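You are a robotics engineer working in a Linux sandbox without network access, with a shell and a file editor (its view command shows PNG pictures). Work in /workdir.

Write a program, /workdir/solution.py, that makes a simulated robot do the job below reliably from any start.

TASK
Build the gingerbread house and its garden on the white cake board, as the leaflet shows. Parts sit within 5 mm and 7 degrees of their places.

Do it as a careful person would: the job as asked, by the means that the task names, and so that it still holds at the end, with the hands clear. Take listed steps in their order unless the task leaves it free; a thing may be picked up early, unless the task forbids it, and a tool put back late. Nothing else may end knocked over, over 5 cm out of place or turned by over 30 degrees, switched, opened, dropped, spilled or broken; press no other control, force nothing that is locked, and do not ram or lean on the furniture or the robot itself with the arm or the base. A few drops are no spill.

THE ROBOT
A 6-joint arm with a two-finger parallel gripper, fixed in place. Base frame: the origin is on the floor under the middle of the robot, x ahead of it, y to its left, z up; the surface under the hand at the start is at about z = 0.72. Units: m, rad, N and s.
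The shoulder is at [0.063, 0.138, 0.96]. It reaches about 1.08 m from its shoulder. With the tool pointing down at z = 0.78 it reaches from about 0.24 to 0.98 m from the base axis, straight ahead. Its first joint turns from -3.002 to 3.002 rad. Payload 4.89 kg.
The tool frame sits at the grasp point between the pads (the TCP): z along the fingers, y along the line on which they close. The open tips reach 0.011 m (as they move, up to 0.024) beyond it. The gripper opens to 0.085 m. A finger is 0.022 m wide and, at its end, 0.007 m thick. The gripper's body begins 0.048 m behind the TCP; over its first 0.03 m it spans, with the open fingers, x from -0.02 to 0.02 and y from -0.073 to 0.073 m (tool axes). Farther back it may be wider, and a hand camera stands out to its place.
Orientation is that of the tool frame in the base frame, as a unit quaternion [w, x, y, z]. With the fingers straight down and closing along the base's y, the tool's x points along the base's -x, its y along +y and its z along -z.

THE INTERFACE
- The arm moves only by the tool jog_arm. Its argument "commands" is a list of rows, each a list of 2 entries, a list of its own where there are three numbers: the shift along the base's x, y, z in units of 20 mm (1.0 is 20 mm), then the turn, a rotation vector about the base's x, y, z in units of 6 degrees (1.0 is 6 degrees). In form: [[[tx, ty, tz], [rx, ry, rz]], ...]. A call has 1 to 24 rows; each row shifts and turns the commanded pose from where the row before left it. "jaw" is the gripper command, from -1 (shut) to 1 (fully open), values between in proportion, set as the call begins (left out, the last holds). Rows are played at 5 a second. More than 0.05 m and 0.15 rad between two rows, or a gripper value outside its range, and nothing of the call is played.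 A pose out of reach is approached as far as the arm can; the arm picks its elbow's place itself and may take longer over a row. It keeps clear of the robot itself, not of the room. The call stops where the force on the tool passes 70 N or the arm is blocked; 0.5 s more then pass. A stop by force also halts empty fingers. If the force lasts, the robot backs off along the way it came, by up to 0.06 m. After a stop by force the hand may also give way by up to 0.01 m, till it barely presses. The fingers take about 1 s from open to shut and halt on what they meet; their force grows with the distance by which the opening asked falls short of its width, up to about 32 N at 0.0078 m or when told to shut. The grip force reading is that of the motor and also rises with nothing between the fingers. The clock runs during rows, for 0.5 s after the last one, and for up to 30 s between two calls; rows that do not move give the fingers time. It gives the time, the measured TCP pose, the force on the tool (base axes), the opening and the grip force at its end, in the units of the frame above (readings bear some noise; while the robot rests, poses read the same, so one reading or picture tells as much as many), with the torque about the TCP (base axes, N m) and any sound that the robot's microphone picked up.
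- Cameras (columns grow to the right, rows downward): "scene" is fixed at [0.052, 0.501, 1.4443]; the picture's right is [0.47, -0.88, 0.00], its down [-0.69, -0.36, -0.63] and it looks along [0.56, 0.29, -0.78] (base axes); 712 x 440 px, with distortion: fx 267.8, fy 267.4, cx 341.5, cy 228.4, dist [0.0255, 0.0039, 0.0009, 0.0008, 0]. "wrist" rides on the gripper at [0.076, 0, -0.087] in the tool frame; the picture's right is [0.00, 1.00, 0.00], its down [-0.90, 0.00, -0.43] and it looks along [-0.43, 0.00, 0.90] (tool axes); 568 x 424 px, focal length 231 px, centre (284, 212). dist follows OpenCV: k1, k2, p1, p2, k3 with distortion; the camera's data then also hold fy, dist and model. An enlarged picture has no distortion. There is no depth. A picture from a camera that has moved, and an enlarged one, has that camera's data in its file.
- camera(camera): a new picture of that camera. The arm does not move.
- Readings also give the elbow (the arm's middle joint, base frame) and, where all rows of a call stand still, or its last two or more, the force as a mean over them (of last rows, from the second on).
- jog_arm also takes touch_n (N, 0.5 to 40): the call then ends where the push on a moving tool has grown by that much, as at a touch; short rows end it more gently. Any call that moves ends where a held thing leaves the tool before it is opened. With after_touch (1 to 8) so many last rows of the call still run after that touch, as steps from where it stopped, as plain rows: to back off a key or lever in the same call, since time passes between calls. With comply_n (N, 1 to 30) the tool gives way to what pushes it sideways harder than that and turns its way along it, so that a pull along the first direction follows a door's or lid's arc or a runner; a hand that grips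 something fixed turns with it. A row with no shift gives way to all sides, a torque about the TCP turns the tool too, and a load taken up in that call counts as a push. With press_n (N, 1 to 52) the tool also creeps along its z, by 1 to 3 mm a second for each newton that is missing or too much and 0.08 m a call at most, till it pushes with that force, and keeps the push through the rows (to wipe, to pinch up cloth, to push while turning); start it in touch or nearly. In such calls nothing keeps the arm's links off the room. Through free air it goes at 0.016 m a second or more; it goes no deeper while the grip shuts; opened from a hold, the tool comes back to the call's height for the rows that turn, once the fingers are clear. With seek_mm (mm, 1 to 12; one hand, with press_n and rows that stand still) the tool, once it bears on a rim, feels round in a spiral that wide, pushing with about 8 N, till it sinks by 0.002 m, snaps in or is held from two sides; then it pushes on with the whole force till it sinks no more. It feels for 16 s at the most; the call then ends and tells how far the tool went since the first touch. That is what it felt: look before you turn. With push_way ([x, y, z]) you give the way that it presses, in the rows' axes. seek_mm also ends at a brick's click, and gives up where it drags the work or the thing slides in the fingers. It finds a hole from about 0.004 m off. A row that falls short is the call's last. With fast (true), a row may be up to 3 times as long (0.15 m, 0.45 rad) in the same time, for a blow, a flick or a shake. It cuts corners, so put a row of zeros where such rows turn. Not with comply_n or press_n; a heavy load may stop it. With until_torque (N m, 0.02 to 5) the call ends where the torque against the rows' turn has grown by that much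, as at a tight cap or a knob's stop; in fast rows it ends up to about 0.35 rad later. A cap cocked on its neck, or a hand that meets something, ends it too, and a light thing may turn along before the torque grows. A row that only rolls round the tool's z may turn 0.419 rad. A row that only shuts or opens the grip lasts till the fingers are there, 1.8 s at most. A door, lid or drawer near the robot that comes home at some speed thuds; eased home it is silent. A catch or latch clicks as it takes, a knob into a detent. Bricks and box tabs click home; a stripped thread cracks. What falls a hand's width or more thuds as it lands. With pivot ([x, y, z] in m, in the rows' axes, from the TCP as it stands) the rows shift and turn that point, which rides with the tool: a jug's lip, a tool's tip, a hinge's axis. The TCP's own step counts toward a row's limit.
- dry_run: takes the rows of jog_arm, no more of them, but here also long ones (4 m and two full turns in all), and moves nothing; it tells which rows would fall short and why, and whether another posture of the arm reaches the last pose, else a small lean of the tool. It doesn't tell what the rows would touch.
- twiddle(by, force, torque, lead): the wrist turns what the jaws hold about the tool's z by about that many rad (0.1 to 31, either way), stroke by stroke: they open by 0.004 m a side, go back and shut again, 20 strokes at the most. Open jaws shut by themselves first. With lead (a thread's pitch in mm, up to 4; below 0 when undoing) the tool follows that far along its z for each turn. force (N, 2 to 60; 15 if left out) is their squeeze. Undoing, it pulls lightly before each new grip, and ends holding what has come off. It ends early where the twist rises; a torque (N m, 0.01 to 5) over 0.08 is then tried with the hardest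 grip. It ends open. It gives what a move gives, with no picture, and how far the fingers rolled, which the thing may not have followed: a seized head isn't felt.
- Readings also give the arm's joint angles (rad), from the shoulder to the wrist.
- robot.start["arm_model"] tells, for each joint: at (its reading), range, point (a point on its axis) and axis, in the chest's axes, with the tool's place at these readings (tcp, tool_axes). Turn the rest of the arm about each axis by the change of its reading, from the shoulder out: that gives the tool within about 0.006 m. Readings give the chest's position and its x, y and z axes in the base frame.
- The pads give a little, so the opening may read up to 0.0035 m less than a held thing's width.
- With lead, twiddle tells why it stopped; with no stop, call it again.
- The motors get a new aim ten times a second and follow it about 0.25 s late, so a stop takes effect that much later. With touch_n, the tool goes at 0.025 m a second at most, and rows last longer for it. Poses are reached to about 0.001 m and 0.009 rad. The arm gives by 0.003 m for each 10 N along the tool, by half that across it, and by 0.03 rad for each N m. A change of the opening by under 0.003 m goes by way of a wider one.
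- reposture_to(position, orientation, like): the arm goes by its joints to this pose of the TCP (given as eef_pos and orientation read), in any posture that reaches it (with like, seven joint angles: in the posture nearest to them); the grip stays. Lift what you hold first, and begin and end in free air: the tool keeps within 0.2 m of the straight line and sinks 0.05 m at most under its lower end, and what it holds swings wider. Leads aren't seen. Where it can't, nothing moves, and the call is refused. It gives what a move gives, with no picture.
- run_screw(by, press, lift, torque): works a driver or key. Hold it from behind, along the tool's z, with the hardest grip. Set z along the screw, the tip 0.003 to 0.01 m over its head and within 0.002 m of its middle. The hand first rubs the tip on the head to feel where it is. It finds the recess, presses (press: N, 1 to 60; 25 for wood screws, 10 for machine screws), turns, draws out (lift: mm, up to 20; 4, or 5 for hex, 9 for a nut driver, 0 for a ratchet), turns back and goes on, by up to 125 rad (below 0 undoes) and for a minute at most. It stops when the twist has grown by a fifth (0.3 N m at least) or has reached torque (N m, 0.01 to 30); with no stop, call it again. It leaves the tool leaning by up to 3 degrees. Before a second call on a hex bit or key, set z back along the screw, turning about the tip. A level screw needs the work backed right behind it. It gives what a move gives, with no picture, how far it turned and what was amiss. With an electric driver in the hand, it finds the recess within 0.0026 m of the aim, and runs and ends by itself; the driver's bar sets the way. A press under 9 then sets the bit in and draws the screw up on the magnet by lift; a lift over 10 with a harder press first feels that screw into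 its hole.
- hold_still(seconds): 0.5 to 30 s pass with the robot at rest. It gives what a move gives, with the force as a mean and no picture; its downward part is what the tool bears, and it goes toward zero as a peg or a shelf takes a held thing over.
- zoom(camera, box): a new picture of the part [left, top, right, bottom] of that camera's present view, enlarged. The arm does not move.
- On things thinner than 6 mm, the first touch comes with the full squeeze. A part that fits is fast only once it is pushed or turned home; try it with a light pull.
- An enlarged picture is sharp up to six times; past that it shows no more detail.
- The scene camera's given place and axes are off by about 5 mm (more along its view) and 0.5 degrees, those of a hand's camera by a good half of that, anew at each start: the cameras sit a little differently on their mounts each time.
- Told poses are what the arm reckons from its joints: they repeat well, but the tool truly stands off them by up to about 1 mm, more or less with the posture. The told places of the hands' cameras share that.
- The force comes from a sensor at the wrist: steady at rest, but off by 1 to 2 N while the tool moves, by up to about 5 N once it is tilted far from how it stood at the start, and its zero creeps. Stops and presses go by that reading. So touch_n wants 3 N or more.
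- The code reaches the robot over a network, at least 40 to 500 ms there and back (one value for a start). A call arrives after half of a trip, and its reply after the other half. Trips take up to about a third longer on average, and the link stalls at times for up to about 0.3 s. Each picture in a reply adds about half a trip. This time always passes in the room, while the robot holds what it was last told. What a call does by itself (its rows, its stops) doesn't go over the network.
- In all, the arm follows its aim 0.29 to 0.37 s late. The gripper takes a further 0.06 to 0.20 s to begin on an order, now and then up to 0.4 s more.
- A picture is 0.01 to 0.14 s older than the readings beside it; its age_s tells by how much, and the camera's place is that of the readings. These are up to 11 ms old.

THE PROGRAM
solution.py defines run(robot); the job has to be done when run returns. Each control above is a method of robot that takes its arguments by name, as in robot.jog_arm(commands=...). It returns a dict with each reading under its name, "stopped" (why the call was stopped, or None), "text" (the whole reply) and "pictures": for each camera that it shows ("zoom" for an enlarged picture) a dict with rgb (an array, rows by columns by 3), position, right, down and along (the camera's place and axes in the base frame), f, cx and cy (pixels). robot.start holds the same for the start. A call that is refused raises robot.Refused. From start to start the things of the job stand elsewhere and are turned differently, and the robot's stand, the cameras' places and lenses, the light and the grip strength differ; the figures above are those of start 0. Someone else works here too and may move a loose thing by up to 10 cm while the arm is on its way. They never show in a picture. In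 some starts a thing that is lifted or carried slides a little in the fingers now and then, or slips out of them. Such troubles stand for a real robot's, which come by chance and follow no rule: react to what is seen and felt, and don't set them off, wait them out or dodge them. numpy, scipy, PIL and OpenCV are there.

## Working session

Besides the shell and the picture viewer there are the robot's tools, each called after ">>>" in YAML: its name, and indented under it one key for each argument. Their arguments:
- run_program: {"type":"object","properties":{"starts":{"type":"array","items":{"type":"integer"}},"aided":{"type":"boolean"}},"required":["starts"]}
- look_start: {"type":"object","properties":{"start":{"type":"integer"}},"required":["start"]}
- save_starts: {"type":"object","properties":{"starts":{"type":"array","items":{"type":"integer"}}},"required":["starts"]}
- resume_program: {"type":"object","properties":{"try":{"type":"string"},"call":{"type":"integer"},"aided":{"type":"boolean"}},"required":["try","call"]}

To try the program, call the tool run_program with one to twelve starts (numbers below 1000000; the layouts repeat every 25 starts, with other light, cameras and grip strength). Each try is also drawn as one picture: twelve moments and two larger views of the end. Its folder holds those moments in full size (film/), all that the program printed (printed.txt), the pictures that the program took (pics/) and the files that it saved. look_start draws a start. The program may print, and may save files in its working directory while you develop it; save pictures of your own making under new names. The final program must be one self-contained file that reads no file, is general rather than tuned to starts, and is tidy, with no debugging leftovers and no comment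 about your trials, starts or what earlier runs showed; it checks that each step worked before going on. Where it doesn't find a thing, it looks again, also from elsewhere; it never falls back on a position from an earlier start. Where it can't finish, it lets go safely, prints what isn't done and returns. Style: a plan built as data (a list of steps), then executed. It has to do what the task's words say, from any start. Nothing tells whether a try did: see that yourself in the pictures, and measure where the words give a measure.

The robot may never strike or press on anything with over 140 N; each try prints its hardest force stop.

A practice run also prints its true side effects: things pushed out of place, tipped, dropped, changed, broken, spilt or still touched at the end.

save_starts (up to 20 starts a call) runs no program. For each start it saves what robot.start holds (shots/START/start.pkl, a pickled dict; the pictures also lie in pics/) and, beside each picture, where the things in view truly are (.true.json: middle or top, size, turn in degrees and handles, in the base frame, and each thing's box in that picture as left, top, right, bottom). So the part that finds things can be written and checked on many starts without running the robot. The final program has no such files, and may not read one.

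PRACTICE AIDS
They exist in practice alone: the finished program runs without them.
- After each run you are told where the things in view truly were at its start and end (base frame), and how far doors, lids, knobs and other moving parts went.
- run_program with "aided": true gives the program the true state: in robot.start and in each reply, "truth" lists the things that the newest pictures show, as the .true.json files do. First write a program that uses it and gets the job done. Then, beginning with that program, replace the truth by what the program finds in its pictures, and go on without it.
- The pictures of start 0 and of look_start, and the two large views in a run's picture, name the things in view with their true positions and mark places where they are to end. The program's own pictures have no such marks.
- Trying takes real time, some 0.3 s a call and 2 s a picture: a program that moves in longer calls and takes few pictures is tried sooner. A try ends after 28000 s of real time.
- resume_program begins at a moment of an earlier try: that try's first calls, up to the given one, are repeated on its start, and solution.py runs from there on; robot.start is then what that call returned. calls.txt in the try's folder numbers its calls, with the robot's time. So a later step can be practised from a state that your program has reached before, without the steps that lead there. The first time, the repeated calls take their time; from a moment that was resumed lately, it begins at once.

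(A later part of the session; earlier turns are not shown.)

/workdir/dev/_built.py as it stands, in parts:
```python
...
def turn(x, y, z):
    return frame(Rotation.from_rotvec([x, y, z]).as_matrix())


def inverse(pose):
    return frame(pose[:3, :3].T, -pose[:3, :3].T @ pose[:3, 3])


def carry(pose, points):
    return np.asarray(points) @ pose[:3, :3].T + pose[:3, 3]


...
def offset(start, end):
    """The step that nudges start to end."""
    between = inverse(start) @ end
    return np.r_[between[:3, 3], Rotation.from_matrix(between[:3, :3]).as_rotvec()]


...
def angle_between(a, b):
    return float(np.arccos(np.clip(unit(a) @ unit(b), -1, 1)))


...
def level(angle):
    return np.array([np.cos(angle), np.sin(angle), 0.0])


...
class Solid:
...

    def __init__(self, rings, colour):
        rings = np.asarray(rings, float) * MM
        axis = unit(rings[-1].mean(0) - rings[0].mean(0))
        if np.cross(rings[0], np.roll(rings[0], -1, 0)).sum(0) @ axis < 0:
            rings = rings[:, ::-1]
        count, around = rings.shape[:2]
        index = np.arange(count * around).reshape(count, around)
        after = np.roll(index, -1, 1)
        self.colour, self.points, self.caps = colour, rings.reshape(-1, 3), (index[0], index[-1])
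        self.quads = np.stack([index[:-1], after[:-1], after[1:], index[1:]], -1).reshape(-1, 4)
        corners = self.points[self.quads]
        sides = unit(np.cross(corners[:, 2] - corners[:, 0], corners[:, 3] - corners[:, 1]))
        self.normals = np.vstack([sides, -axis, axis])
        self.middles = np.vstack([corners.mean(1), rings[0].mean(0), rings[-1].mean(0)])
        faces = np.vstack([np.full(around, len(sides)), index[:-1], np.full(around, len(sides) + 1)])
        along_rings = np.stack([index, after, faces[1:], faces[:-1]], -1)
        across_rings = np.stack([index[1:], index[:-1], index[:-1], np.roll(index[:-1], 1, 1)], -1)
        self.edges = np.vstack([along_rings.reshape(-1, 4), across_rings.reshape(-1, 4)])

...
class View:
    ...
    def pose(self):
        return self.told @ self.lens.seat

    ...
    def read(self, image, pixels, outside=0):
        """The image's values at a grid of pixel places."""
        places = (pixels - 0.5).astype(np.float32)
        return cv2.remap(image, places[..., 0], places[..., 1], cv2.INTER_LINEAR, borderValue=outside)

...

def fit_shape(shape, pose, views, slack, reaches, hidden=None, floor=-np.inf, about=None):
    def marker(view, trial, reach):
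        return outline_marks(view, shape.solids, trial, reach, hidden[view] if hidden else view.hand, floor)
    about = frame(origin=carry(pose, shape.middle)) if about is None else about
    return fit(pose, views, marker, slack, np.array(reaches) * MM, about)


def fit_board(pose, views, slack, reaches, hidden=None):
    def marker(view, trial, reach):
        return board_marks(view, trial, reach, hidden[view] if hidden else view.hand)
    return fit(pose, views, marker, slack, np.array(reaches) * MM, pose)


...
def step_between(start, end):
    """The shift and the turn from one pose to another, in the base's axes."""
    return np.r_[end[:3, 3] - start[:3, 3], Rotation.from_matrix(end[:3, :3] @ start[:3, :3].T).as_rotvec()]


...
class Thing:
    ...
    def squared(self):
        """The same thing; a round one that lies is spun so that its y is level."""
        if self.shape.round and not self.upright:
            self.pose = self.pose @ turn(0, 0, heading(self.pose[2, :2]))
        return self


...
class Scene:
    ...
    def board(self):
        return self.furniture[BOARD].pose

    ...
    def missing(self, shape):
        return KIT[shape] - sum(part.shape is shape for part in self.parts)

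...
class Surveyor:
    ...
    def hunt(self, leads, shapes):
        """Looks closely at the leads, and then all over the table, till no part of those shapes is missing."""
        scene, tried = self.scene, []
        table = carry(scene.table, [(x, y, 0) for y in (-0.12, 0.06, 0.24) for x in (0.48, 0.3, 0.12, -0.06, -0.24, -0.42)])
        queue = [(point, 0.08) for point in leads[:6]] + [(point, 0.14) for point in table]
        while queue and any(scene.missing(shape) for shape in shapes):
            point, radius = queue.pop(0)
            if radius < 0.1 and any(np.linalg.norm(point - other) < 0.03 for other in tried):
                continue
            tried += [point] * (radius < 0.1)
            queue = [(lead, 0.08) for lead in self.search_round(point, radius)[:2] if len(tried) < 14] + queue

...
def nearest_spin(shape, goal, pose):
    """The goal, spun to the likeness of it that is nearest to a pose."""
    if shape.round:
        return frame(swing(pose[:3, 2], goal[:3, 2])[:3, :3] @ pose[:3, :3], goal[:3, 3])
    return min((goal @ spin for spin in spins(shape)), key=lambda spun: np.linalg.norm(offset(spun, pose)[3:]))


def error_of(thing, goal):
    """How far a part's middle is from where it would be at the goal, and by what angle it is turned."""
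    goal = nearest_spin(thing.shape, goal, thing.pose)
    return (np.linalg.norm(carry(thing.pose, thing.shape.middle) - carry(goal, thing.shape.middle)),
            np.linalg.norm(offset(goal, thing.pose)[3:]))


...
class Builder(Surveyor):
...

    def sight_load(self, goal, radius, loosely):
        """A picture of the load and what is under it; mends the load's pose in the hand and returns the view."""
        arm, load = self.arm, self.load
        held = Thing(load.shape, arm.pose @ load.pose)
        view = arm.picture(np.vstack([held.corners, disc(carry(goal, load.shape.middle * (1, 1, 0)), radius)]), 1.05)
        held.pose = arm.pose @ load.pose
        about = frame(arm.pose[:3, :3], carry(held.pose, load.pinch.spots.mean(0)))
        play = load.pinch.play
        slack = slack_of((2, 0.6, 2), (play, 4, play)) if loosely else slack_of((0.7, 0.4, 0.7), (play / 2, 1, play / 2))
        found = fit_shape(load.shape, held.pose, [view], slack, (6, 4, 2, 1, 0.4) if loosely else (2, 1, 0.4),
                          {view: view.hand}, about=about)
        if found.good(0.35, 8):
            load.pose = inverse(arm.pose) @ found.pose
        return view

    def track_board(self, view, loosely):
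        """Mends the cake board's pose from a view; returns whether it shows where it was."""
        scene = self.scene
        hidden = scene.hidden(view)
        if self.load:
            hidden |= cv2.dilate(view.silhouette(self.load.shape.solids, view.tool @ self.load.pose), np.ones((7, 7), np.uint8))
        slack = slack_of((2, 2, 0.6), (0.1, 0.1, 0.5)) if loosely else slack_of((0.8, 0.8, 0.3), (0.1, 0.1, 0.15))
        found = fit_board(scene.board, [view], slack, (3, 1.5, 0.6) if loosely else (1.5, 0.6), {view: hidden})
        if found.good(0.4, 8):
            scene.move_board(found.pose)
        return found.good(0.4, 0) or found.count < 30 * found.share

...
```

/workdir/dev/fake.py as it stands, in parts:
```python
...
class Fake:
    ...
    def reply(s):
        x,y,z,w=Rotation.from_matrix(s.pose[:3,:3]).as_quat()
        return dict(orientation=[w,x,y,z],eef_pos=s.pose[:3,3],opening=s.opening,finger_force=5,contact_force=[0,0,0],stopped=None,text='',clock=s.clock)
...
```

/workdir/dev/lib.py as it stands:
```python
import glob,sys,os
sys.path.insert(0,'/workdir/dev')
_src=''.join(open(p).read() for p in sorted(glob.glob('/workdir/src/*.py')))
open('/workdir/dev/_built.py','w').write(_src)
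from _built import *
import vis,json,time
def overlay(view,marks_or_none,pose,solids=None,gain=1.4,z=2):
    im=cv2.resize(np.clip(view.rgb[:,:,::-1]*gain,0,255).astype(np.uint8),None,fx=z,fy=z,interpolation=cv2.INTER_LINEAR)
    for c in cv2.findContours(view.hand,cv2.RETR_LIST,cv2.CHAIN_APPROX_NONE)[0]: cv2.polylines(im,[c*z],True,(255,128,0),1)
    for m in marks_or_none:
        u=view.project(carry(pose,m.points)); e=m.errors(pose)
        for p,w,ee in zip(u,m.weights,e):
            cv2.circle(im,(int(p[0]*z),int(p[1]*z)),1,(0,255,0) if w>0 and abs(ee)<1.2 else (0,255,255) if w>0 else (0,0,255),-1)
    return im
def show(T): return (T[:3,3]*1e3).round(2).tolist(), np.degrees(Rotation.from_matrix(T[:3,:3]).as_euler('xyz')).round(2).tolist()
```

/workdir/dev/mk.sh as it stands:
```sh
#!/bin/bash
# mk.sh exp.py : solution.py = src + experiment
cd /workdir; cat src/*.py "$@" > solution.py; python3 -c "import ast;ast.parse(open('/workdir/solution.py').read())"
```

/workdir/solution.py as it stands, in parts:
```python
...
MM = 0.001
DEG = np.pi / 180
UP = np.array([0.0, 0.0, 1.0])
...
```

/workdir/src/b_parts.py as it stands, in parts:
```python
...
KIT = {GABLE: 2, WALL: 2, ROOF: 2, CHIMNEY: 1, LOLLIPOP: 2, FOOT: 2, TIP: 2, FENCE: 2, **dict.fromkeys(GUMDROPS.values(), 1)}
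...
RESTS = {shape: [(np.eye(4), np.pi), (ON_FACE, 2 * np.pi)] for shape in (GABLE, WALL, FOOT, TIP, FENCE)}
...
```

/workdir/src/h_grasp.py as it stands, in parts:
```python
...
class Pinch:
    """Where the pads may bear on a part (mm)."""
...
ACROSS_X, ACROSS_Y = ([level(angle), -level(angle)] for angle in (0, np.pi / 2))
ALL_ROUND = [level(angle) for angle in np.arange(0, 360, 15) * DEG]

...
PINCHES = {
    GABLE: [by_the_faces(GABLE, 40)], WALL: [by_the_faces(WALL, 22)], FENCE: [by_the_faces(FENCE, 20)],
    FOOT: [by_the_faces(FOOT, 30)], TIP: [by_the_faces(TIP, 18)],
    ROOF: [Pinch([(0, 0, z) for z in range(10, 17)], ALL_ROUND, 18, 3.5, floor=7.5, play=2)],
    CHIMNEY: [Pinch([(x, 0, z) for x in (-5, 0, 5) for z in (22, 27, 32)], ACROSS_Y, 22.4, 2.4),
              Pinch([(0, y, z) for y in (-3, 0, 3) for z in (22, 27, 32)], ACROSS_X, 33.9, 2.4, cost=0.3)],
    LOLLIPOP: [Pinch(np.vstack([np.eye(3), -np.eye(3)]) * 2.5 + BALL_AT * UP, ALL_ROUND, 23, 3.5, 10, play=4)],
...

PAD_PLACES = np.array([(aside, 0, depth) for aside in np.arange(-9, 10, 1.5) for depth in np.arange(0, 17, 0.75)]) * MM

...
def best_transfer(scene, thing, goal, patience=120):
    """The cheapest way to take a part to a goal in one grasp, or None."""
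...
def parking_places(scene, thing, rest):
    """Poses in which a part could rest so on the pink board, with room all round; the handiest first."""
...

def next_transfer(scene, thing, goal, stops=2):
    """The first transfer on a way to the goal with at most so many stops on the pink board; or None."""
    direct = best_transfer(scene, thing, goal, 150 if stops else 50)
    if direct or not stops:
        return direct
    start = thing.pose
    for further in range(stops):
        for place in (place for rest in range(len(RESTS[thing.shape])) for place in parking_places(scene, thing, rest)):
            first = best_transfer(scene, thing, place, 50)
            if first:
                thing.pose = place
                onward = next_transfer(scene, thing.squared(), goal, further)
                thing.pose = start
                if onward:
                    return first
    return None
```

```bash
cd /workdir; python3 - <<'EOF'
p='src/h_grasp.py'; s=open(p).read()
s=s.replace('''              Pinch([(0, y, z) for y in (-3, 0, 3) for z in (22, 27, 32)], ACROSS_X, 33.9, 2.4, cost=0.3)],''','''              Pinch([(0, y, z) for y in (-3, 0, 3) for z in (22, 27, 32)], ACROSS_X, 33.9, 2.4, cost=0.3),
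              Pinch([(0, 0, z) for z in (22, 27, 32)], CORNERWISE, 40.2, 2.8, play=6, cost=4)],''')
s=s.replace('''ALL_ROUND = [level''','''CORNERWISE = [level(angle * DEG) for angle in (40, 140, 220, 320)]
ALL_ROUND = [level''')
a=s.index('def next_transfer')
s=s[:a]+'''def next_transfer(scene, thing, goal, stops=2):
    """The first transfer on a way to the goal with at most so many stops on the pink board; or None.

    Its cost is that of the worst transfer on the way; a stop is made only where going direct is awkward.
    """
    best, start = best_transfer(scene, thing, goal, 150 if stops else 50), thing.pose
    for further in range(stops):
        for place in (place for rest in range(len(RESTS[thing.shape])) for place in parking_places(scene, thing, rest)):
            if best and best.cost < AWKWARD or best and further:
                return best
            first = best_transfer(scene, thing, place, 50)
            if first:
                thing.pose = place
                onward = next_transfer(scene, thing.squared(), goal, further)
                thing.pose = start
                if onward:
                    first.cost = max(first.cost - first.pinch.cost, onward.cost) + 0.6
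                    best = first if best is None or first.cost < best.cost else best
    return best
'''
s=s.replace('''PAD_PLACES = np''','''AWKWARD = 3.3       # the cost of a transfer above which a stop on the way is considered
PAD_PLACES = np''')
open(p,'w').write(s)
EOF
cat > dev/spy.py <<'EOF'


# ================================================================ SPY (development only)
import pickle, time, traceback
LOG=open('log.txt','w'); EVENTS=[]; STATE=dict(pic=0,calls=0,b=None)
def log(*a):
    print(*a,file=LOG); LOG.flush()
def r3(v,k=1e3,n=1): return (np.asarray(v)*k).round(n).tolist()
def shw(T): return r3(T[:3,3]), np.degrees(Rotation.from_matrix(T[:3,:3]).as_euler('xyz')).round(1).tolist()
def dif(a,b,at=(0,0,0)):
    return r3(carry(b,at)-carry(a,at),1e3,2), np.degrees(step_between(a,b)[3:]).round(1).tolist()
def wrap(owner,name):
    def deco(f):
        old=getattr(owner,name) if isinstance(owner,type) else owner[name]
        def new(*a,**k): return f(old,*a,**k)
        if isinstance(owner,type): setattr(owner,name,new)
        else: owner[name]=new
        return new
    return deco
def snapshot(b):
    sc=b.scene; ld=getattr(b,'load',None)
    return dict(things=[(t.shape.name,t.pose.copy(),t.placed) for t in list(sc.furniture.values())+sc.parts],wall=sc.wall,top=sc.top,
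                seat=b.arm.lens.seat,mount=b.arm.lens.mount,white=b.arm.lens.white,calls=STATE['calls'],pic=STATE['pic'],aim=b.arm.aim,
                load=ld and (ld.shape.name,PINCHES[ld.shape].index(ld.pinch),ld.pose,ld.source))
def event(kind,**k):
    EVENTS.append(dict(kind=kind,**snapshot(STATE['b']),**k))
def dump(): pickle.dump(EVENTS,open('events.pkl','wb'))
@wrap(Surveyor,'__init__')
def _(old,self,robot):
    STATE['b']=self; old(self,robot)
@wrap(Arm,'note')
def _(old,self,reply):
    old(self,reply)
    if reply is not self.robot.start: STATE['calls']+=1
    for l in reply['text'].split('\n'):
        if 'heard' in l: log('      !!',l)
@wrap(Arm,'follow')
def _(old,self,poses,**o):
    r=old(self,poses,**o)
    if r or o: log('      c%d t%.0f follow'%(STATE['calls'],self.reply['clock']),len(poses),{k:(round((v+1)*42.5,1) if k=='jaw' else v) for k,v in o.items()},'z %.1f'%(self.pose[2,3]*1e3),'F',self.force.round(1).tolist(),'open %.1f sq %.1f'%(self.opening*1e3,self.squeeze),(r or '')[:90])
    return r
@wrap(Arm,'picture')
def _(old,self,*a,**k):
    v=old(self,*a,**k); STATE['pic']+=1; STATE['calls']+=1; v.index=STATE['pic']; v.call=STATE['calls']; v.opening=self.opening
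    return v
def vinfo(views): return [(v.call,v.opening) for v in views]
@wrap(Surveyor,'survey')
def _(old,self):
    t=time.process_time()
    try: old(self)
    finally:
        sc=self.scene; log('SURVEY done c%d t%.0f cpu %.0f'%(STATE['calls'],self.arm.reply['clock'],time.process_time()-t),'seat',r3(offset(np.eye(4),self.arm.lens.seat)),'white',self.arm.lens.white.round(2),'missing',[s.name for s in KIT if sc.missing(s)],'wall',sc.wall is not None and shw(sc.wall))
        for t in list(sc.furniture.values())+sc.parts: log('    ',t.shape.name,r3(t.middle),shw(t.pose)[1])
        event('survey'); dump()
@wrap(Surveyor,'search_round')
def _(old,self,point,radius):
    n=len(self.scene.parts); r=old(self,point,radius)
    log('   search_round c%d'%STATE['calls'],r3(point,1e3,0),round(radius,2),'found',[(p.shape.name,r3(p.middle,1e3,0)) for p in self.scene.parts[n:]],'leads',len(r)); return r
@wrap(Surveyor,'sight')
def _(old,self,thing,*a,**k):
    STATE['verbose']=True
    try: return old(self,thing,*a,**k)
    finally: STATE['verbose']=False
@wrap(globals(),'refit')
def _(old,scene,thing,views,slack,reaches,hidden=None):
    f,m=old(scene,thing,views,slack,reaches,hidden)
    if hidden is None:
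        log('   refit c%d'%views[0].call,thing.shape.name,'merit %.2f share %.2f n %d'%(m,f.share,f.count),'moved',*dif(thing.pose,f.pose,thing.shape.body))
        event('refit',name=thing.shape.name,views=vinfo(views),prior=thing.pose,fitted=f.pose,slack=slack,reaches=reaches)
    return f,m
@wrap(globals(),'next_transfer')
def _(old,scene,thing,goal,stops=2):
    t=time.process_time(); tr=old(scene,thing,goal,stops)
    if stops==2:
        if tr:
            a,b=thing.pose@tr.hold,tr.goal@tr.hold
            log('   plan cpu %.1f'%(time.process_time()-t),'from',r3(thing.middle,1e3,0),'up %.2f'%thing.pose[2,2],'lean %.0f>%.0f cost %.2f'%(angle_between(a[:3,2],-UP)/DEG,angle_between(b[:3,2],-UP)/DEG,tr.cost),'hold',*shw(tr.hold),'PARK' if np.linalg.norm(tr.goal[:3,3]-goal[:3,3])>MM else '')
        else: log('   plan NONE cpu %.1f'%(time.process_time()-t)); event('noplan',name=thing.shape.name,prior=thing.pose,goal=goal)
    return tr
@wrap(globals(),'fit_shape')
def _(old,*a,**k):
    f=old(*a,**k); STATE['fit']=f; return f
@wrap(globals(),'fit_board')
def _(old,*a,**k):
    f=old(*a,**k); STATE['fitb']=f; return f
@wrap(Builder,'sight_load')
def _(old,self,*a,**k):
    ld=self.load; before=ld.pose; v=old(self,*a,**k); f=STATE['fit']; T=self.arm.pose
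    log('   load c%d share %.2f n %d'%(v.call,f.share,f.count),'grip pt',r3(carry(ld.pose,ld.pinch.spots.mean(0))-carry(before,ld.pinch.spots.mean(0)),1e3,2),'turn(tool)',np.degrees(step_between(before,ld.pose)[3:]).round(1).tolist(),'foot(world)',dif(T@before,T@ld.pose)[0])
    event('load',name=ld.shape.name,views=vinfo([v]),prior=T@before,fitted=T@ld.pose)
    return v
@wrap(Builder,'track_board')
def _(old,self,view,*a,**k):
    before=self.scene.board; r=old(self,view,*a,**k); f=STATE['fitb']
    log('   board c%d share %.2f n %d'%(view.call,f.share,f.count),*dif(before,self.scene.board),r)
    event('board',views=vinfo([view]),prior=before,fitted=self.scene.board)
    return r
@wrap(Builder,'release')
def _(old,self,*a,**k):
    st=STATE.get('step'); now=self.arm.pose@self.load.pose
    if st: log('   release: on board',*shw(inverse(self.scene.board)@now),'off',*dif(nearest_spin(st.shape,self.scene.board@st.place,now),now))
    return old(self,*a,**k)
@wrap(Builder,'check')
def _(old,self,step,thing,*a,**k):
    r=old(self,step,thing,*a,**k); d,an=error_of(thing,self.scene.board@step.place)
    log('   CHECK',step.name,r,'%.1f mm %.1f deg'%(d*1e3,an/DEG),*shw(inverse(self.scene.board)@thing.pose)); return r
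@wrap(Builder,'attempt')
def _(old,self,step,*a,**k):
    STATE['step']=step
    log('STEP',step.name,'c%d t%.0f'%(STATE['calls'],self.arm.reply['clock'])); event('attempt',step=step.name); dump()
    try: return old(self,step,*a,**k)
    except (Trouble,self.arm.robot.Refused) as e:
        log('   TROUBLE',type(e).__name__,e); raise
@wrap(globals(),'run')
def _(old,robot):
    t=time.time()
    try: old(robot)
    except Exception:
        log(traceback.format_exc()); print(traceback.format_exc()[-400:])
    finally:
        log('END c%d t%.0f real %.0f'%(STATE['calls'],STATE['b'].arm.reply['clock'],time.time()-t)); event('end'); dump()
EOF
dev/mk.sh dev/spy.py; cd dev; python3 t13.py 39 | grep -v "gable\|wall\|fence\|tree"; ls ../runs/014_start34 ../runs/014_start34/pics | head -30; head -12 ../runs/014_start34/calls.txt | cut -c1-150
```

```text
== start 39 board ([470.65, 470.9, 737.93], [-0.08, 0.06, -41.12])
left roof         2.6s  | r 0.64 lean 20>20 cost 0.85 tx.z 0.34
right roof        2.5s  | r 0.73 lean 20>20 cost 0.91 tx.z 0.34
chimney           1.6s  | r 1.07 lean 30>30 cost 1.79 tx.z -0.50 | r 0.61 lean  0> 0 cost 0.19 tx.z 0.00
left lollipop     1.0s  | r 0.60 lean 38>40 cost 1.88 tx.z -0.64
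right lollipop    1.1s  | r 0.71 lean 32>50 cost 1.92 tx.z -0.77
red gumdrop       2.8s  | r 0.52 lean 10>10 cost 1.97 tx.z -0.17
yellow gumdrop    2.3s  | r 0.70 lean 10>10 cost 1.93 tx.z -0.17
orange gumdrop    2.0s  | r 0.91 lean  0> 0 cost 1.15 tx.z 0.00
purple gumdrop    2.2s  | r 0.84 lean  0> 0 cost 1.15 tx.z 0.00
../runs/014_start34:
calls.txt
film
film.png
log.txt
pics
printed.txt
solution.py
views.pkl

../runs/014_start34/pics:
000_scene.json
000_scene.png
000_wrist.json
000_wrist.png
002_wrist.json
002_wrist.png
005_wrist.json
005_wrist.png
007_wrist.json
007_wrist.png
009_wrist.json
009_wrist.png
012_zoom.json
012_zoom.png
014_zoom.json
014_zoom.png
016_zoom.json
016_zoom.png
019_zoom.json
1 3.0 s jog_arm
2 3.1 s camera
3 5.7 s jog_arm
4 5.8 s camera
5 7.9 s jog_arm
6 8.0 s camera
7 10.1 s jog_arm
8 10.2 s camera
9 12.8 s jog_arm
10 13.0 s zoom
11 15.2 s jog_arm
12 15.4 s zoom
```

>>> run_program:
  starts: [50]

```text
start 50: the program ran to its end; ended at 9842 s after 5120 calls; force stops 0; side effects: gb tip0 broken; gb fence0 broken; gb fence1 broken; picture: runs/015_start50/film.png
truly, at the start (base frame, m): slotted cake board middle [0.48, 0.476, 0.729], turned -43.0 degrees; gingerbread gable middle [0.235, 0.709, 0.781], turned -45.0 degrees; gingerbread wall middle [0.172, 0.665, 0.759], turned -45.0 degrees; gingerbread roof middle [0.622, 0.259, 0.738], turned -45.0 degrees; gingerbread fence middle [0.13, 0.615, 0.751], turned -45.0 degrees; tree biscuit foot middle [0.333, 0.609, 0.762], turned -45.0 degrees; tree biscuit tip middle [0.672, 0.365, 0.766], turned -45.0 degrees; pink lollipop middle [0.837, 0.357, 0.727], turned -18.0 degrees; gingerbread gable middle [0.288, 0.762, 0.781], turned -45.0 degrees; gingerbread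 wall middle [0.257, 0.58, 0.759], turned -45.0 degrees; gingerbread roof middle [0.702, 0.18, 0.738], turned -45.0 degrees; gingerbread fence middle [0.208, 0.537, 0.751], turned -45.0 degrees; tree biscuit foot middle [0.387, 0.662, 0.762], turned -45.0 degrees; tree biscuit tip middle [0.73, 0.307, 0.766], turned -45.0 degrees; pink lollipop middle [0.812, 0.093, 0.727], turned -56.0 degrees; gingerbread chimney middle [0.879, 0.298, 0.741], turned 143.0 degrees
truly, at the end (base frame, m): slotted cake board middle [0.481, 0.476, 0.729], turned -43.0 degrees; gingerbread roof middle [0.478, 0.525, 0.813], turned 137.0 degrees; gingerbread fence middle [-10.253, -1.768, -59.978], turned -46.0 degrees; tree biscuit foot middle [0.392, 0.518, 0.762], turned 137.0 degrees; tree biscuit tip middle [-9.547, -2.474, -59.962], turned 46.0 degrees; gingerbread gable middle [0.475, 0.47, 0.777], turned 137.0 degrees; gingerbread wall middle [0.47, 0.533, 0.755], turned -133.0 degrees; gingerbread fence middle [-15.203, 3.182, -59.978], turned -45.0 degrees; tree biscuit foot middle [0.418, 0.632, 0.754], turned 141.0 degrees; tree biscuit tip middle [0.381, 0.529, 0.79], turned 47.0 degrees; pink lollipop middle [0.448, 0.605, 0.761], turned 128.0 degrees; gingerbread chimney middle [0.333, 0.549, 0.739], turned 138.0 degrees; red gumdrop middle [0.43, 0.454, 0.743], turned 28.0 degrees; yellow gumdrop middle [0.74, 0.047, 0.73], turned -45.0 degrees; purple gumdrop middle [0.775, 0.0, 0.73], turned 2.0 degrees; cream biscuit board middle [0.247, 0.654, 0.729], turned -45.0 degrees
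solution.py:1871: UserWarning: Gimbal lock detected. Setting third angle to zero since it is not possible to uniquely determine all angles.
  def new(*a,**k): return f(old,*a,**k)
Not done: chimney (no part for it can be reached).
Not done: left tree foot (no part for it can be reached).
Not done: right tree foot (no part for it can be reached).
Not done: left tree tip (no part for it can be reached).
Not done: right tree tip (no part for it can be reached).
Not done: yellow gumdrop (the cake board was not where it had been).
Not done: orange gumdrop (its part was not where it had been).
Not done: purple gumdrop (the cake board was not where it had been).
Not done: left fence (no part for it can be reached).
Not done: right fence (no part for it can be reached).
```

```bash
cd /workdir; wc runs/015_start50/log.txt; head -150 runs/015_start50/log.txt | cut -c1-220
```

```text
  1856  23471 141339 runs/015_start50/log.txt
   search_round c36 [293.0, 768.0, 773.0] 0.08 found [('gable', [288.0, 762.0, 780.0])] leads 0
   search_round c40 [394.0, 669.0, 752.0] 0.08 found [('tree foot', [387.0, 662.0, 761.0])] leads 0
   search_round c44 [872.0, 245.0, 731.0] 0.08 found [('orange gumdrop', [870.0, 245.0, 729.0])] leads 0
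SURVEY done c44 t81 cpu 19 seat [-0.0, 0.6, 1.2, 4.0, -0.5, 0.7] white [-0.11  0.08] missing [] wall ([879.3, 12.1, 719.5], [0.0, 0.0, -45.8])
     cake board [480.5, 475.0, 728.5] [0.0, 0.0, -42.5]
     leaflet [577.5, 714.7, 853.0] [-26.0, 0.0, -45.5]
     pink board [666.3, 223.3, 723.9] [-0.0, 0.0, -44.8]
     cream board [207.3, 613.8, 724.0] [-0.0, -0.0, -44.9]
     wall [257.6, 579.3, 758.4] [-0.0, 0.5, -44.8]
     wall [173.3, 664.5, 758.4] [0.3, -0.2, -44.7]
     tree tip [671.9, 363.6, 765.9] [0.0, -0.2, -45.4]
     tree tip [730.2, 306.0, 765.9] [-0.3, 0.1, 134.2]
     chimney [879.7, 297.5, 739.1] [-0.1, -0.5, -36.4]
     lollipop [792.2, 78.3, 730.6] [0.0, -85.8, 38.5]
     lollipop [830.2, 332.1, 731.1] [0.0, -85.8, 74.9]
     red gumdrop [959.3, 138.6, 729.5] [-0.1, -0.3, -44.8]
     yellow gumdrop [735.9, 50.7, 729.6] [0.0, -0.3, -44.9]
     fence [130.3, 614.6, 750.1] [0.5, -0.1, -45.2]
     roof [622.7, 258.1, 731.4] [-0.1, 0.0, -44.7]
     fence [208.0, 536.5, 750.4] [0.1, -0.2, -45.5]
     roof [702.2, 179.5, 731.6] [-0.2, -0.1, -44.7]
     purple gumdrop [772.2, 1.0, 729.2] [0.1, -0.0, -44.7]
     tree foot [334.0, 608.6, 762.0] [-0.0, 0.4, 132.4]
     gable [235.7, 708.6, 780.5] [0.2, 0.0, -44.9]
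     gable [287.7, 761.9, 779.5] [-0.1, -0.2, 134.9]
     tree foot [387.0, 661.8, 761.4] [-0.3, -0.0, 134.1]
     orange gumdrop [869.7, 245.0, 728.8] [0.0, -89.9, 4.0]
STEP back gable c44 t81
   refit c46 gable merit 0.94 share 0.99 n 73 moved [-0.3, -0.22, -0.02] [0.0, 0.4, 0.0]
   plan cpu 0.7 from [235.0, 708.0, 780.0] up 1.00 lean 0>0 cost 0.23 hold [-0.0, 0.0, 89.9] [180.0, 0.0, 0.0] 
      c47 t90 follow 1 {'jaw': 12.0} z 889.2 F [-0.2, 0.2, 0.5] open 12.5 sq 0.1 
   refit c49 gable merit 0.87 share 0.90 n 135 moved [-0.49, -0.03, 0.03] [0.2, -0.1, -0.0]
      c51 t98 follow 13 {'touch_n': 5} z 817.4 F [0.2, 0.2, 0.6] open 12.5 sq 0.1 
      c52 t99 follow 1 {'jaw': 4.0} z 817.5 F [0.1, 0.1, 0.3] open 5.9 sq 4.4 
   load c56 share 0.85 n 77 grip pt [-0.69, -0.49, -0.2] turn(tool) [0.3, -0.6, -0.1] foot(world) [0.5, -1.66, 0.2]
   board c56 share 1.00 n 254 [-0.24, 0.03, 0.1] [-0.0, -0.0, -0.0] True
      c58 t113 follow 5 {'touch_n': 4} z 832.2 F [0.2, 0.3, 0.0] open 5.9 sq 4.3 
   load c59 share 1.00 n 110 grip pt [-0.05, -0.09, -0.06] turn(tool) [0.0, 0.1, 0.1] foot(world) [-0.13, -0.01, 0.06]
   board c59 share 0.98 n 233 [-0.02, -0.01, -0.01] [-0.0, -0.0, 0.0] True
      c61 t118 follow 15 {'touch_n': 3} z 813.3 F [0.1, 0.6, 0.1] open 5.9 sq 4.3 stopped in row 15: the force on the tool changed by as much as was asked; the commanded po
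   release: on board [-0.8, 77.3, -14.0] [0.2, -0.2, -179.9] off [-1.1, 0.04, 0.02] [-0.0, 0.3, 0.1]
      c62 t119 follow 1 {'jaw': 12.0} z 813.3 F [-0.2, 0.2, -0.0] open 12.1 sq 0.1 
      c65 t127 follow 1 {'jaw': 85.0} z 885.3 F [0.3, 0.1, 1.0] open 84.6 sq 0.0 
   refit c66 gable merit 0.95 share 0.99 n 97 moved [0.78, 0.04, 0.38] [0.1, -0.2, 0.1]
   board c66 share 1.00 n 248 [0.42, -0.12, 0.04] [0.0, -0.0, 0.0] True
   CHECK back gable True 0.5 mm 0.2 deg [0.2, 78.5, -13.7] [-0.2, 0.0, -179.9]
STEP front gable c66 t127
   refit c68 gable merit 0.95 share 0.99 n 104 moved [0.45, -0.47, 0.89] [0.0, -0.2, 0.0]
   plan cpu 0.6 from [288.0, 761.0, 780.0] up 1.00 lean 0>0 cost 0.23 hold [-0.0, 0.0, 89.9] [180.0, 0.0, 180.0] 
      c69 t134 follow 1 {'jaw': 12.0} z 888.3 F [-0.1, -0.2, 0.3] open 12.1 sq 0.2 
   refit c71 gable merit 0.89 share 0.92 n 139 moved [-0.21, -0.42, 0.02] [-0.1, 0.1, 0.0]
      c73 t142 follow 13 {'touch_n': 5} z 817.6 F [-0.2, 0.0, 0.0] open 12.1 sq 0.1 
      c74 t143 follow 1 {'jaw': 4.0} z 817.6 F [-0.1, 0.1, -0.1] open 5.9 sq 6.0 
   load c78 share 1.00 n 93 grip pt [0.04, -0.52, -0.22] turn(tool) [0.1, -0.3, -0.1] foot(world) [-0.21, -0.75, 0.22]
   board c78 share 1.00 n 234 [-0.28, 0.11, 0.06] [-0.0, -0.0, -0.0] True
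      c80 t157 follow 5 {'touch_n': 4} z 832.4 F [-0.1, -0.4, -0.3] open 5.9 sq 4.6 
   load c81 share 0.99 n 109 grip pt [-0.01, -0.05, -0.09] turn(tool) [0.0, 0.0, 0.1] foot(world) [-0.06, -0.02, 0.09]
   board c81 share 0.99 n 227 [-0.18, 0.26, -0.03] [-0.0, 0.0, 0.0] True
      c83 t162 follow 15 {'touch_n': 3} z 813.4 F [0.3, 0.2, 0.6] open 5.9 sq 4.8 stopped in row 15: the force on the tool changed by as much as was asked; the commanded po
   release: on board [-0.9, -7.5, -13.9] [0.1, 0.2, 0.1] off [-0.35, 0.94, 0.11] [0.2, 0.1, 0.1]
      c84 t164 follow 1 {'jaw': 12.0} z 813.4 F [-0.2, 0.0, 0.2] open 12.1 sq 0.1 
      c87 t172 follow 1 {'jaw': 85.0} z 884.7 F [0.4, 0.1, 1.0] open 85.0 sq 0.1 
   refit c88 gable merit 0.94 share 1.00 n 67 moved [0.91, 0.21, 0.52] [0.3, -0.3, 0.1]
   board c88 share 1.00 n 256 [0.53, -0.17, 0.1] [0.0, -0.0, 0.0] True
   CHECK front gable True 0.7 mm 0.4 deg [0.1, -7.1, -13.6] [0.4, -0.1, 0.0]
STEP left wall c88 t172
   refit c90 wall merit 0.95 share 0.99 n 89 moved [-0.29, 0.25, -0.07] [-0.6, -0.2, -0.5]
   plan cpu 0.5 from [257.0, 580.0, 758.0] up 1.00 lean 0>0 cost 0.22 hold [-0.0, 0.0, 62.9] [180.0, 0.0, 0.0] 
      c91 t177 follow 1 {'jaw': 12.0} z 858.2 F [-0.1, 0.1, 0.6] open 11.7 sq 0.1 
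   refit c93 wall merit 0.92 share 0.94 n 137 moved [0.06, -0.2, 0.0] [0.2, -0.2, 0.3]
      c95 t185 follow 9 {'touch_n': 5} z 791.3 F [0.2, 0.0, 0.3] open 11.7 sq 0.1 
      c96 t186 follow 1 {'jaw': 4.0} z 791.2 F [0.0, 0.2, 0.5] open 5.9 sq 7.0 
   load c99 share 0.91 n 51 grip pt [-0.27, -0.43, -0.11] turn(tool) [0.1, 0.7, -0.2] foot(world) [0.17, -0.53, 0.11]
   board c99 share 1.00 n 109 [-0.23, -0.37, -0.1] [-0.0, 0.0, -0.0] True
      c101 t195 follow 5 {'touch_n': 4} z 845.4 F [-0.4, 0.3, -0.5] open 5.9 sq 7.5 
   load c102 share 0.99 n 74 grip pt [-0.06, -0.07, 0.0] turn(tool) [-0.0, 0.0, 0.0] foot(world) [0.06, -0.03, -0.0]
   board c102 share 1.00 n 52 [0.27, 0.01, 0.01] [0.0, 0.0, -0.0] True
      c105 t207 follow 42 {'touch_n': 3} z 787.2 F [-0.1, -0.2, 0.2] open 5.9 sq 6.6 stopped in row 17: the force on the tool changed by as much as was asked; the commanded po
   release: on board [-47.2, 35.5, -13.3] [-0.3, 0.2, -89.8] off [0.15, 0.53, 0.72] [0.3, 0.1, 0.2]
      c106 t208 follow 1 {'jaw': 12.0} z 787.3 F [-0.2, -0.3, 0.2] open 12.1 sq 0.0 
      c109 t216 follow 1 {'jaw': 85.0} z 854.0 F [0.9, -0.3, 1.1] open 85.0 sq 0.1 
   refit c110 wall merit 0.89 share 1.00 n 32 moved [0.23, -0.2, 0.39] [0.4, 0.8, 0.1]
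   board c110 share 0.99 n 134 [-0.48, -0.11, 0.21] [-0.0, -0.0, 0.0] True
   CHECK left wall True 0.8 mm 0.9 deg [-46.8, 35.3, -13.8] [-0.9, -0.2, -90.0]
STEP right wall c110 t216
   refit c112 wall merit 0.96 share 1.00 n 86 moved [-0.51, 0.34, -0.21] [-0.5, 0.4, -0.5]
   plan cpu 0.5 from [173.0, 665.0, 758.0] up 1.00 lean 0>0 cost 0.22 hold [-0.0, 0.0, 62.9] [180.0, 0.0, 0.0] 
      c113 t223 follow 1 {'jaw': 12.0} z 857.9 F [-0.2, 0.1, 0.4] open 12.5 sq 0.1 
   refit c115 wall merit 0.94 share 0.97 n 150 moved [-0.15, -0.35, -0.02] [0.2, -0.3, 0.2]
      c117 t230 follow 9 {'touch_n': 5} z 791.4 F [0.1, -0.3, 0.1] open 12.5 sq 0.1 
      c118 t231 follow 1 {'jaw': 4.0} z 791.4 F [-0.2, 0.0, 0.2] open 5.9 sq 9.3 
   load c121 share 0.96 n 54 grip pt [-0.43, -0.41, 0.02] turn(tool) [-0.2, 0.6, -0.3] foot(world) [0.16, -0.25, -0.02]
   board c121 share 1.00 n 79 [0.3, -0.09, -0.08] [0.0, 0.0, 0.0] True
      c123 t242 follow 5 {'touch_n': 4} z 845.6 F [-0.3, -0.3, -0.5] open 5.9 sq 8.6 
   load c124 share 0.97 n 73 grip pt [0.04, -0.06, -0.04] turn(tool) [0.0, 0.1, 0.1] foot(world) [-0.02, -0.13, 0.04]
   board c124 share 1.00 n 13 [-0.08, 0.1, -0.0] [0.0, 0.0, 0.0] True
      c127 t253 follow 42 {'touch_n': 3} z 787.9 F [0.2, -0.3, 0.6] open 5.9 sq 9.2 stopped in row 16: the force on the tool changed by as much as was asked; the commanded po
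   release: on board [46.9, 35.2, -12.9] [0.3, -0.0, -89.8] off [0.09, 0.23, 1.14] [-0.2, -0.2, 0.2]
      c128 t254 follow 1 {'jaw': 12.0} z 787.9 F [-0.1, -0.2, 0.1] open 12.1 sq 0.0 
      c131 t262 follow 1 {'jaw': 85.0} z 853.1 F [-1.0, 0.2, -0.6] open 85.0 sq 0.0 
   refit c132 wall merit 0.79 share 0.97 n 32 moved [-0.3, 0.27, 0.49] [-0.6, -0.7, 0.2]
   board c132 share 0.99 n 83 [0.2, 0.42, -0.05] [0.0, 0.0, 0.0] True
   CHECK right wall True 0.8 mm 0.9 deg [47.2, 34.6, -13.5] [0.9, 0.1, -89.8]
STEP left roof c132 t262
   refit c134 roof merit 0.93 share 0.95 n 177 moved [-0.2, 0.15, -0.02] [-0.1, -0.2, -0.0]
   plan cpu 2.6 from [622.0, 258.0, 731.0] up 1.00 lean 20>20 cost 0.85 hold [0.2, -0.0, 34.3] [180.0, 20.0, 180.0] 
      c135 t271 follow 1 {'jaw': 30.0} z 839.3 F [0.5, -0.1, 1.2] open 30.4 sq 0.0 
   refit c137 roof merit 0.89 share 0.90 n 242 moved [-0.3, -0.15, -0.2] [0.2, -0.0, 0.0]
      c139 t279 follow 7 {'touch_n': 5} z 762.9 F [1.6, 0.1, 1.0] open 30.0 sq 0.1 
      c140 t280 follow 1 {'jaw': 14.5} z 762.1 F [1.2, 0.0, 0.8] open 17.5 sq 8.1 
   load c144 share 0.84 n 162 grip pt [0.23, -0.33, -0.52] turn(tool) [0.2, -0.1, -0.1] foot(world) [0.26, 0.28, 0.54]
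   board c144 share 1.00 n 117 [-0.04, 0.06, -0.0] [-0.0, -0.0, -0.0] True
      c146 t294 follow 5 {'touch_n': 4} z 835.1 F [1.6, -0.2, 0.9] open 17.5 sq 8.6 
      c147 t296 follow 6 {'touch_n': 3} z 830.3 F [0.9, -0.1, 1.4] open 17.5 sq 7.9 stopped in row 6: the force on the tool changed by as much as was asked; the commanded pos
   release: on board [-29.0, 35.5, 67.0] [0.1, 39.8, 179.7] off [0.12, 0.54, 0.11] [0.1, 0.2, -0.3]
      c148 t298 follow 1 {'jaw': 30.0} z 830.4 F [1.3, -0.0, 1.0] open 29.6 sq 0.1 
      c151 t305 follow 1 {'jaw': 85.0} z 915.1 F [0.2, -0.1, 0.8] open 85.0 sq 0.0 
   refit c152 roof merit 0.66 share 0.72 n 46 moved [0.05, 0.47, -0.22] [0.0, -0.1, -0.1]
   board c152 share 0.99 n 100 [0.05, -0.13, -0.04] [-0.0, 0.0, -0.0] True
   CHECK left roof True 0.6 mm 0.2 deg [-29.1, 35.4, 66.7] [-0.1, 40.1, 179.8]
STEP right roof c152 t305
   refit c154 roof merit 0.95 share 0.97 n 176 moved [0.19, -0.19, -0.35] [0.1, -0.2, 0.0]
   plan cpu 2.4 from [702.0, 179.0, 731.0] up 1.00 lean 20>20 cost 0.91 hold [0.2, -0.0, 34.3] [180.0, -20.0, -0.0] 
      c155 t313 follow 1 {'jaw': 30.0} z 839.9 F [0.5, -0.4, 1.2] open 30.8 sq 0.1 
   refit c157 roof merit 0.97 share 0.99 n 274 moved [-0.2, 0.06, 0.21] [0.0, 0.3, -0.0]
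      c159 t322 follow 7 {'touch_n': 5} z 762.8 F [1.3, 0.0, 0.9] open 30.8 sq 0.1 
      c160 t324 follow 1 {'jaw': 14.5} z 762.9 F [1.2, -0.1, 1.1] open 17.5 sq 6.8 
   load c163 share 0.83 n 134 grip pt [-0.83, -0.21, 0.31] turn(tool) [0.8, -0.1, 0.3] foot(world) [-0.4, 0.9, 0.0]
   board c163 share 0.99 n 76 [0.12, -0.2, 0.02] [-0.0, 0.0, -0.0] True
      c165 t333 follow 5 {'touch_n': 4} z 836.5 F [-1.4, 0.2, -1.4] open 17.5 sq 7.1 
      c166 t335 follow 7 {'touch_n': 3} z 830.7 F [-1.1, 0.2, -1.5] open 17.5 sq 6.9 stopped in row 7: the force on the tool changed by as much as was asked; the commanded pos
   release: on board [28.9, 34.6, 66.8] [-0.1, 40.1, 0.0] off [-0.16, -0.39, -0.06] [-0.0, 0.1, 0.1]
      c167 t336 follow 1 {'jaw': 30.0} z 830.8 F [-1.2, 0.1, -1.4] open 29.6 sq 0.1 
      c170 t344 follow 1 {'jaw': 85.0} z 914.9 F [0.4, -0.2, 1.0] open 85.0 sq 0.1 
   refit c171 roof merit 0.64 share 0.70 n 40 moved [-0.16, -0.56, -0.22] [-0.2, -0.1, 0.1]
   board c171 share 1.00 n 96 [-0.37, 0.05, -0.01] [0.0, 0.0, -0.0] True
   CHECK right roof True 0.6 mm 0.2 deg [29.3, 34.7, 66.7] [-0.1, 39.8, 0.0]
STEP chimney c171 t344
   refit c173 chimney merit 0.92 share 0.96 n 111 moved [0.44, -0.22, -0.77] [-0.1, 0.5, 0.0]
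   plan cpu 0.5 from [880.0, 297.0, 738.0] up 1.00 lean 1>0 cost 0.19 hold [0.0, 0.0, 43.7] [180.0, 0.0, 180.0] 
      c174 t350 follow 1 {'jaw': 34.4} z 831.3 F [0.7, -0.5, 1.3] open 34.3 sq 0.1 
   refit c176 chimney merit 0.00 share 0.29 n 61 moved [0.15, -0.44, 0.01] [0.1, 0.0, -0.5]
   TROUBLE Trouble its part was not under the hand
STEP chimney c176 t354
      c178 t359 follow 1 {'jaw': 85.0} z 830.6 F [0.6, -0.4, 1.5] open 85.0 sq 0.1 
   refit c179 chimney merit 0.00 share 0.10 n 12 moved [0.81, 0.81, 0.91] [0.7, 0.3, -0.9]
   search_round c183 [880.0, 297.0, 738.0] 0.12 found [('chimney', [928.0, 279.0, 739.0])] leads 0
   TROUBLE Trouble its part was not where it had been
STEP chimney c183 t365
   refit c185 chimney merit 0.94 share 0.97 n 114 moved [0.25, -0.1, -0.36] [-0.2, 0.5, -0.3]
```

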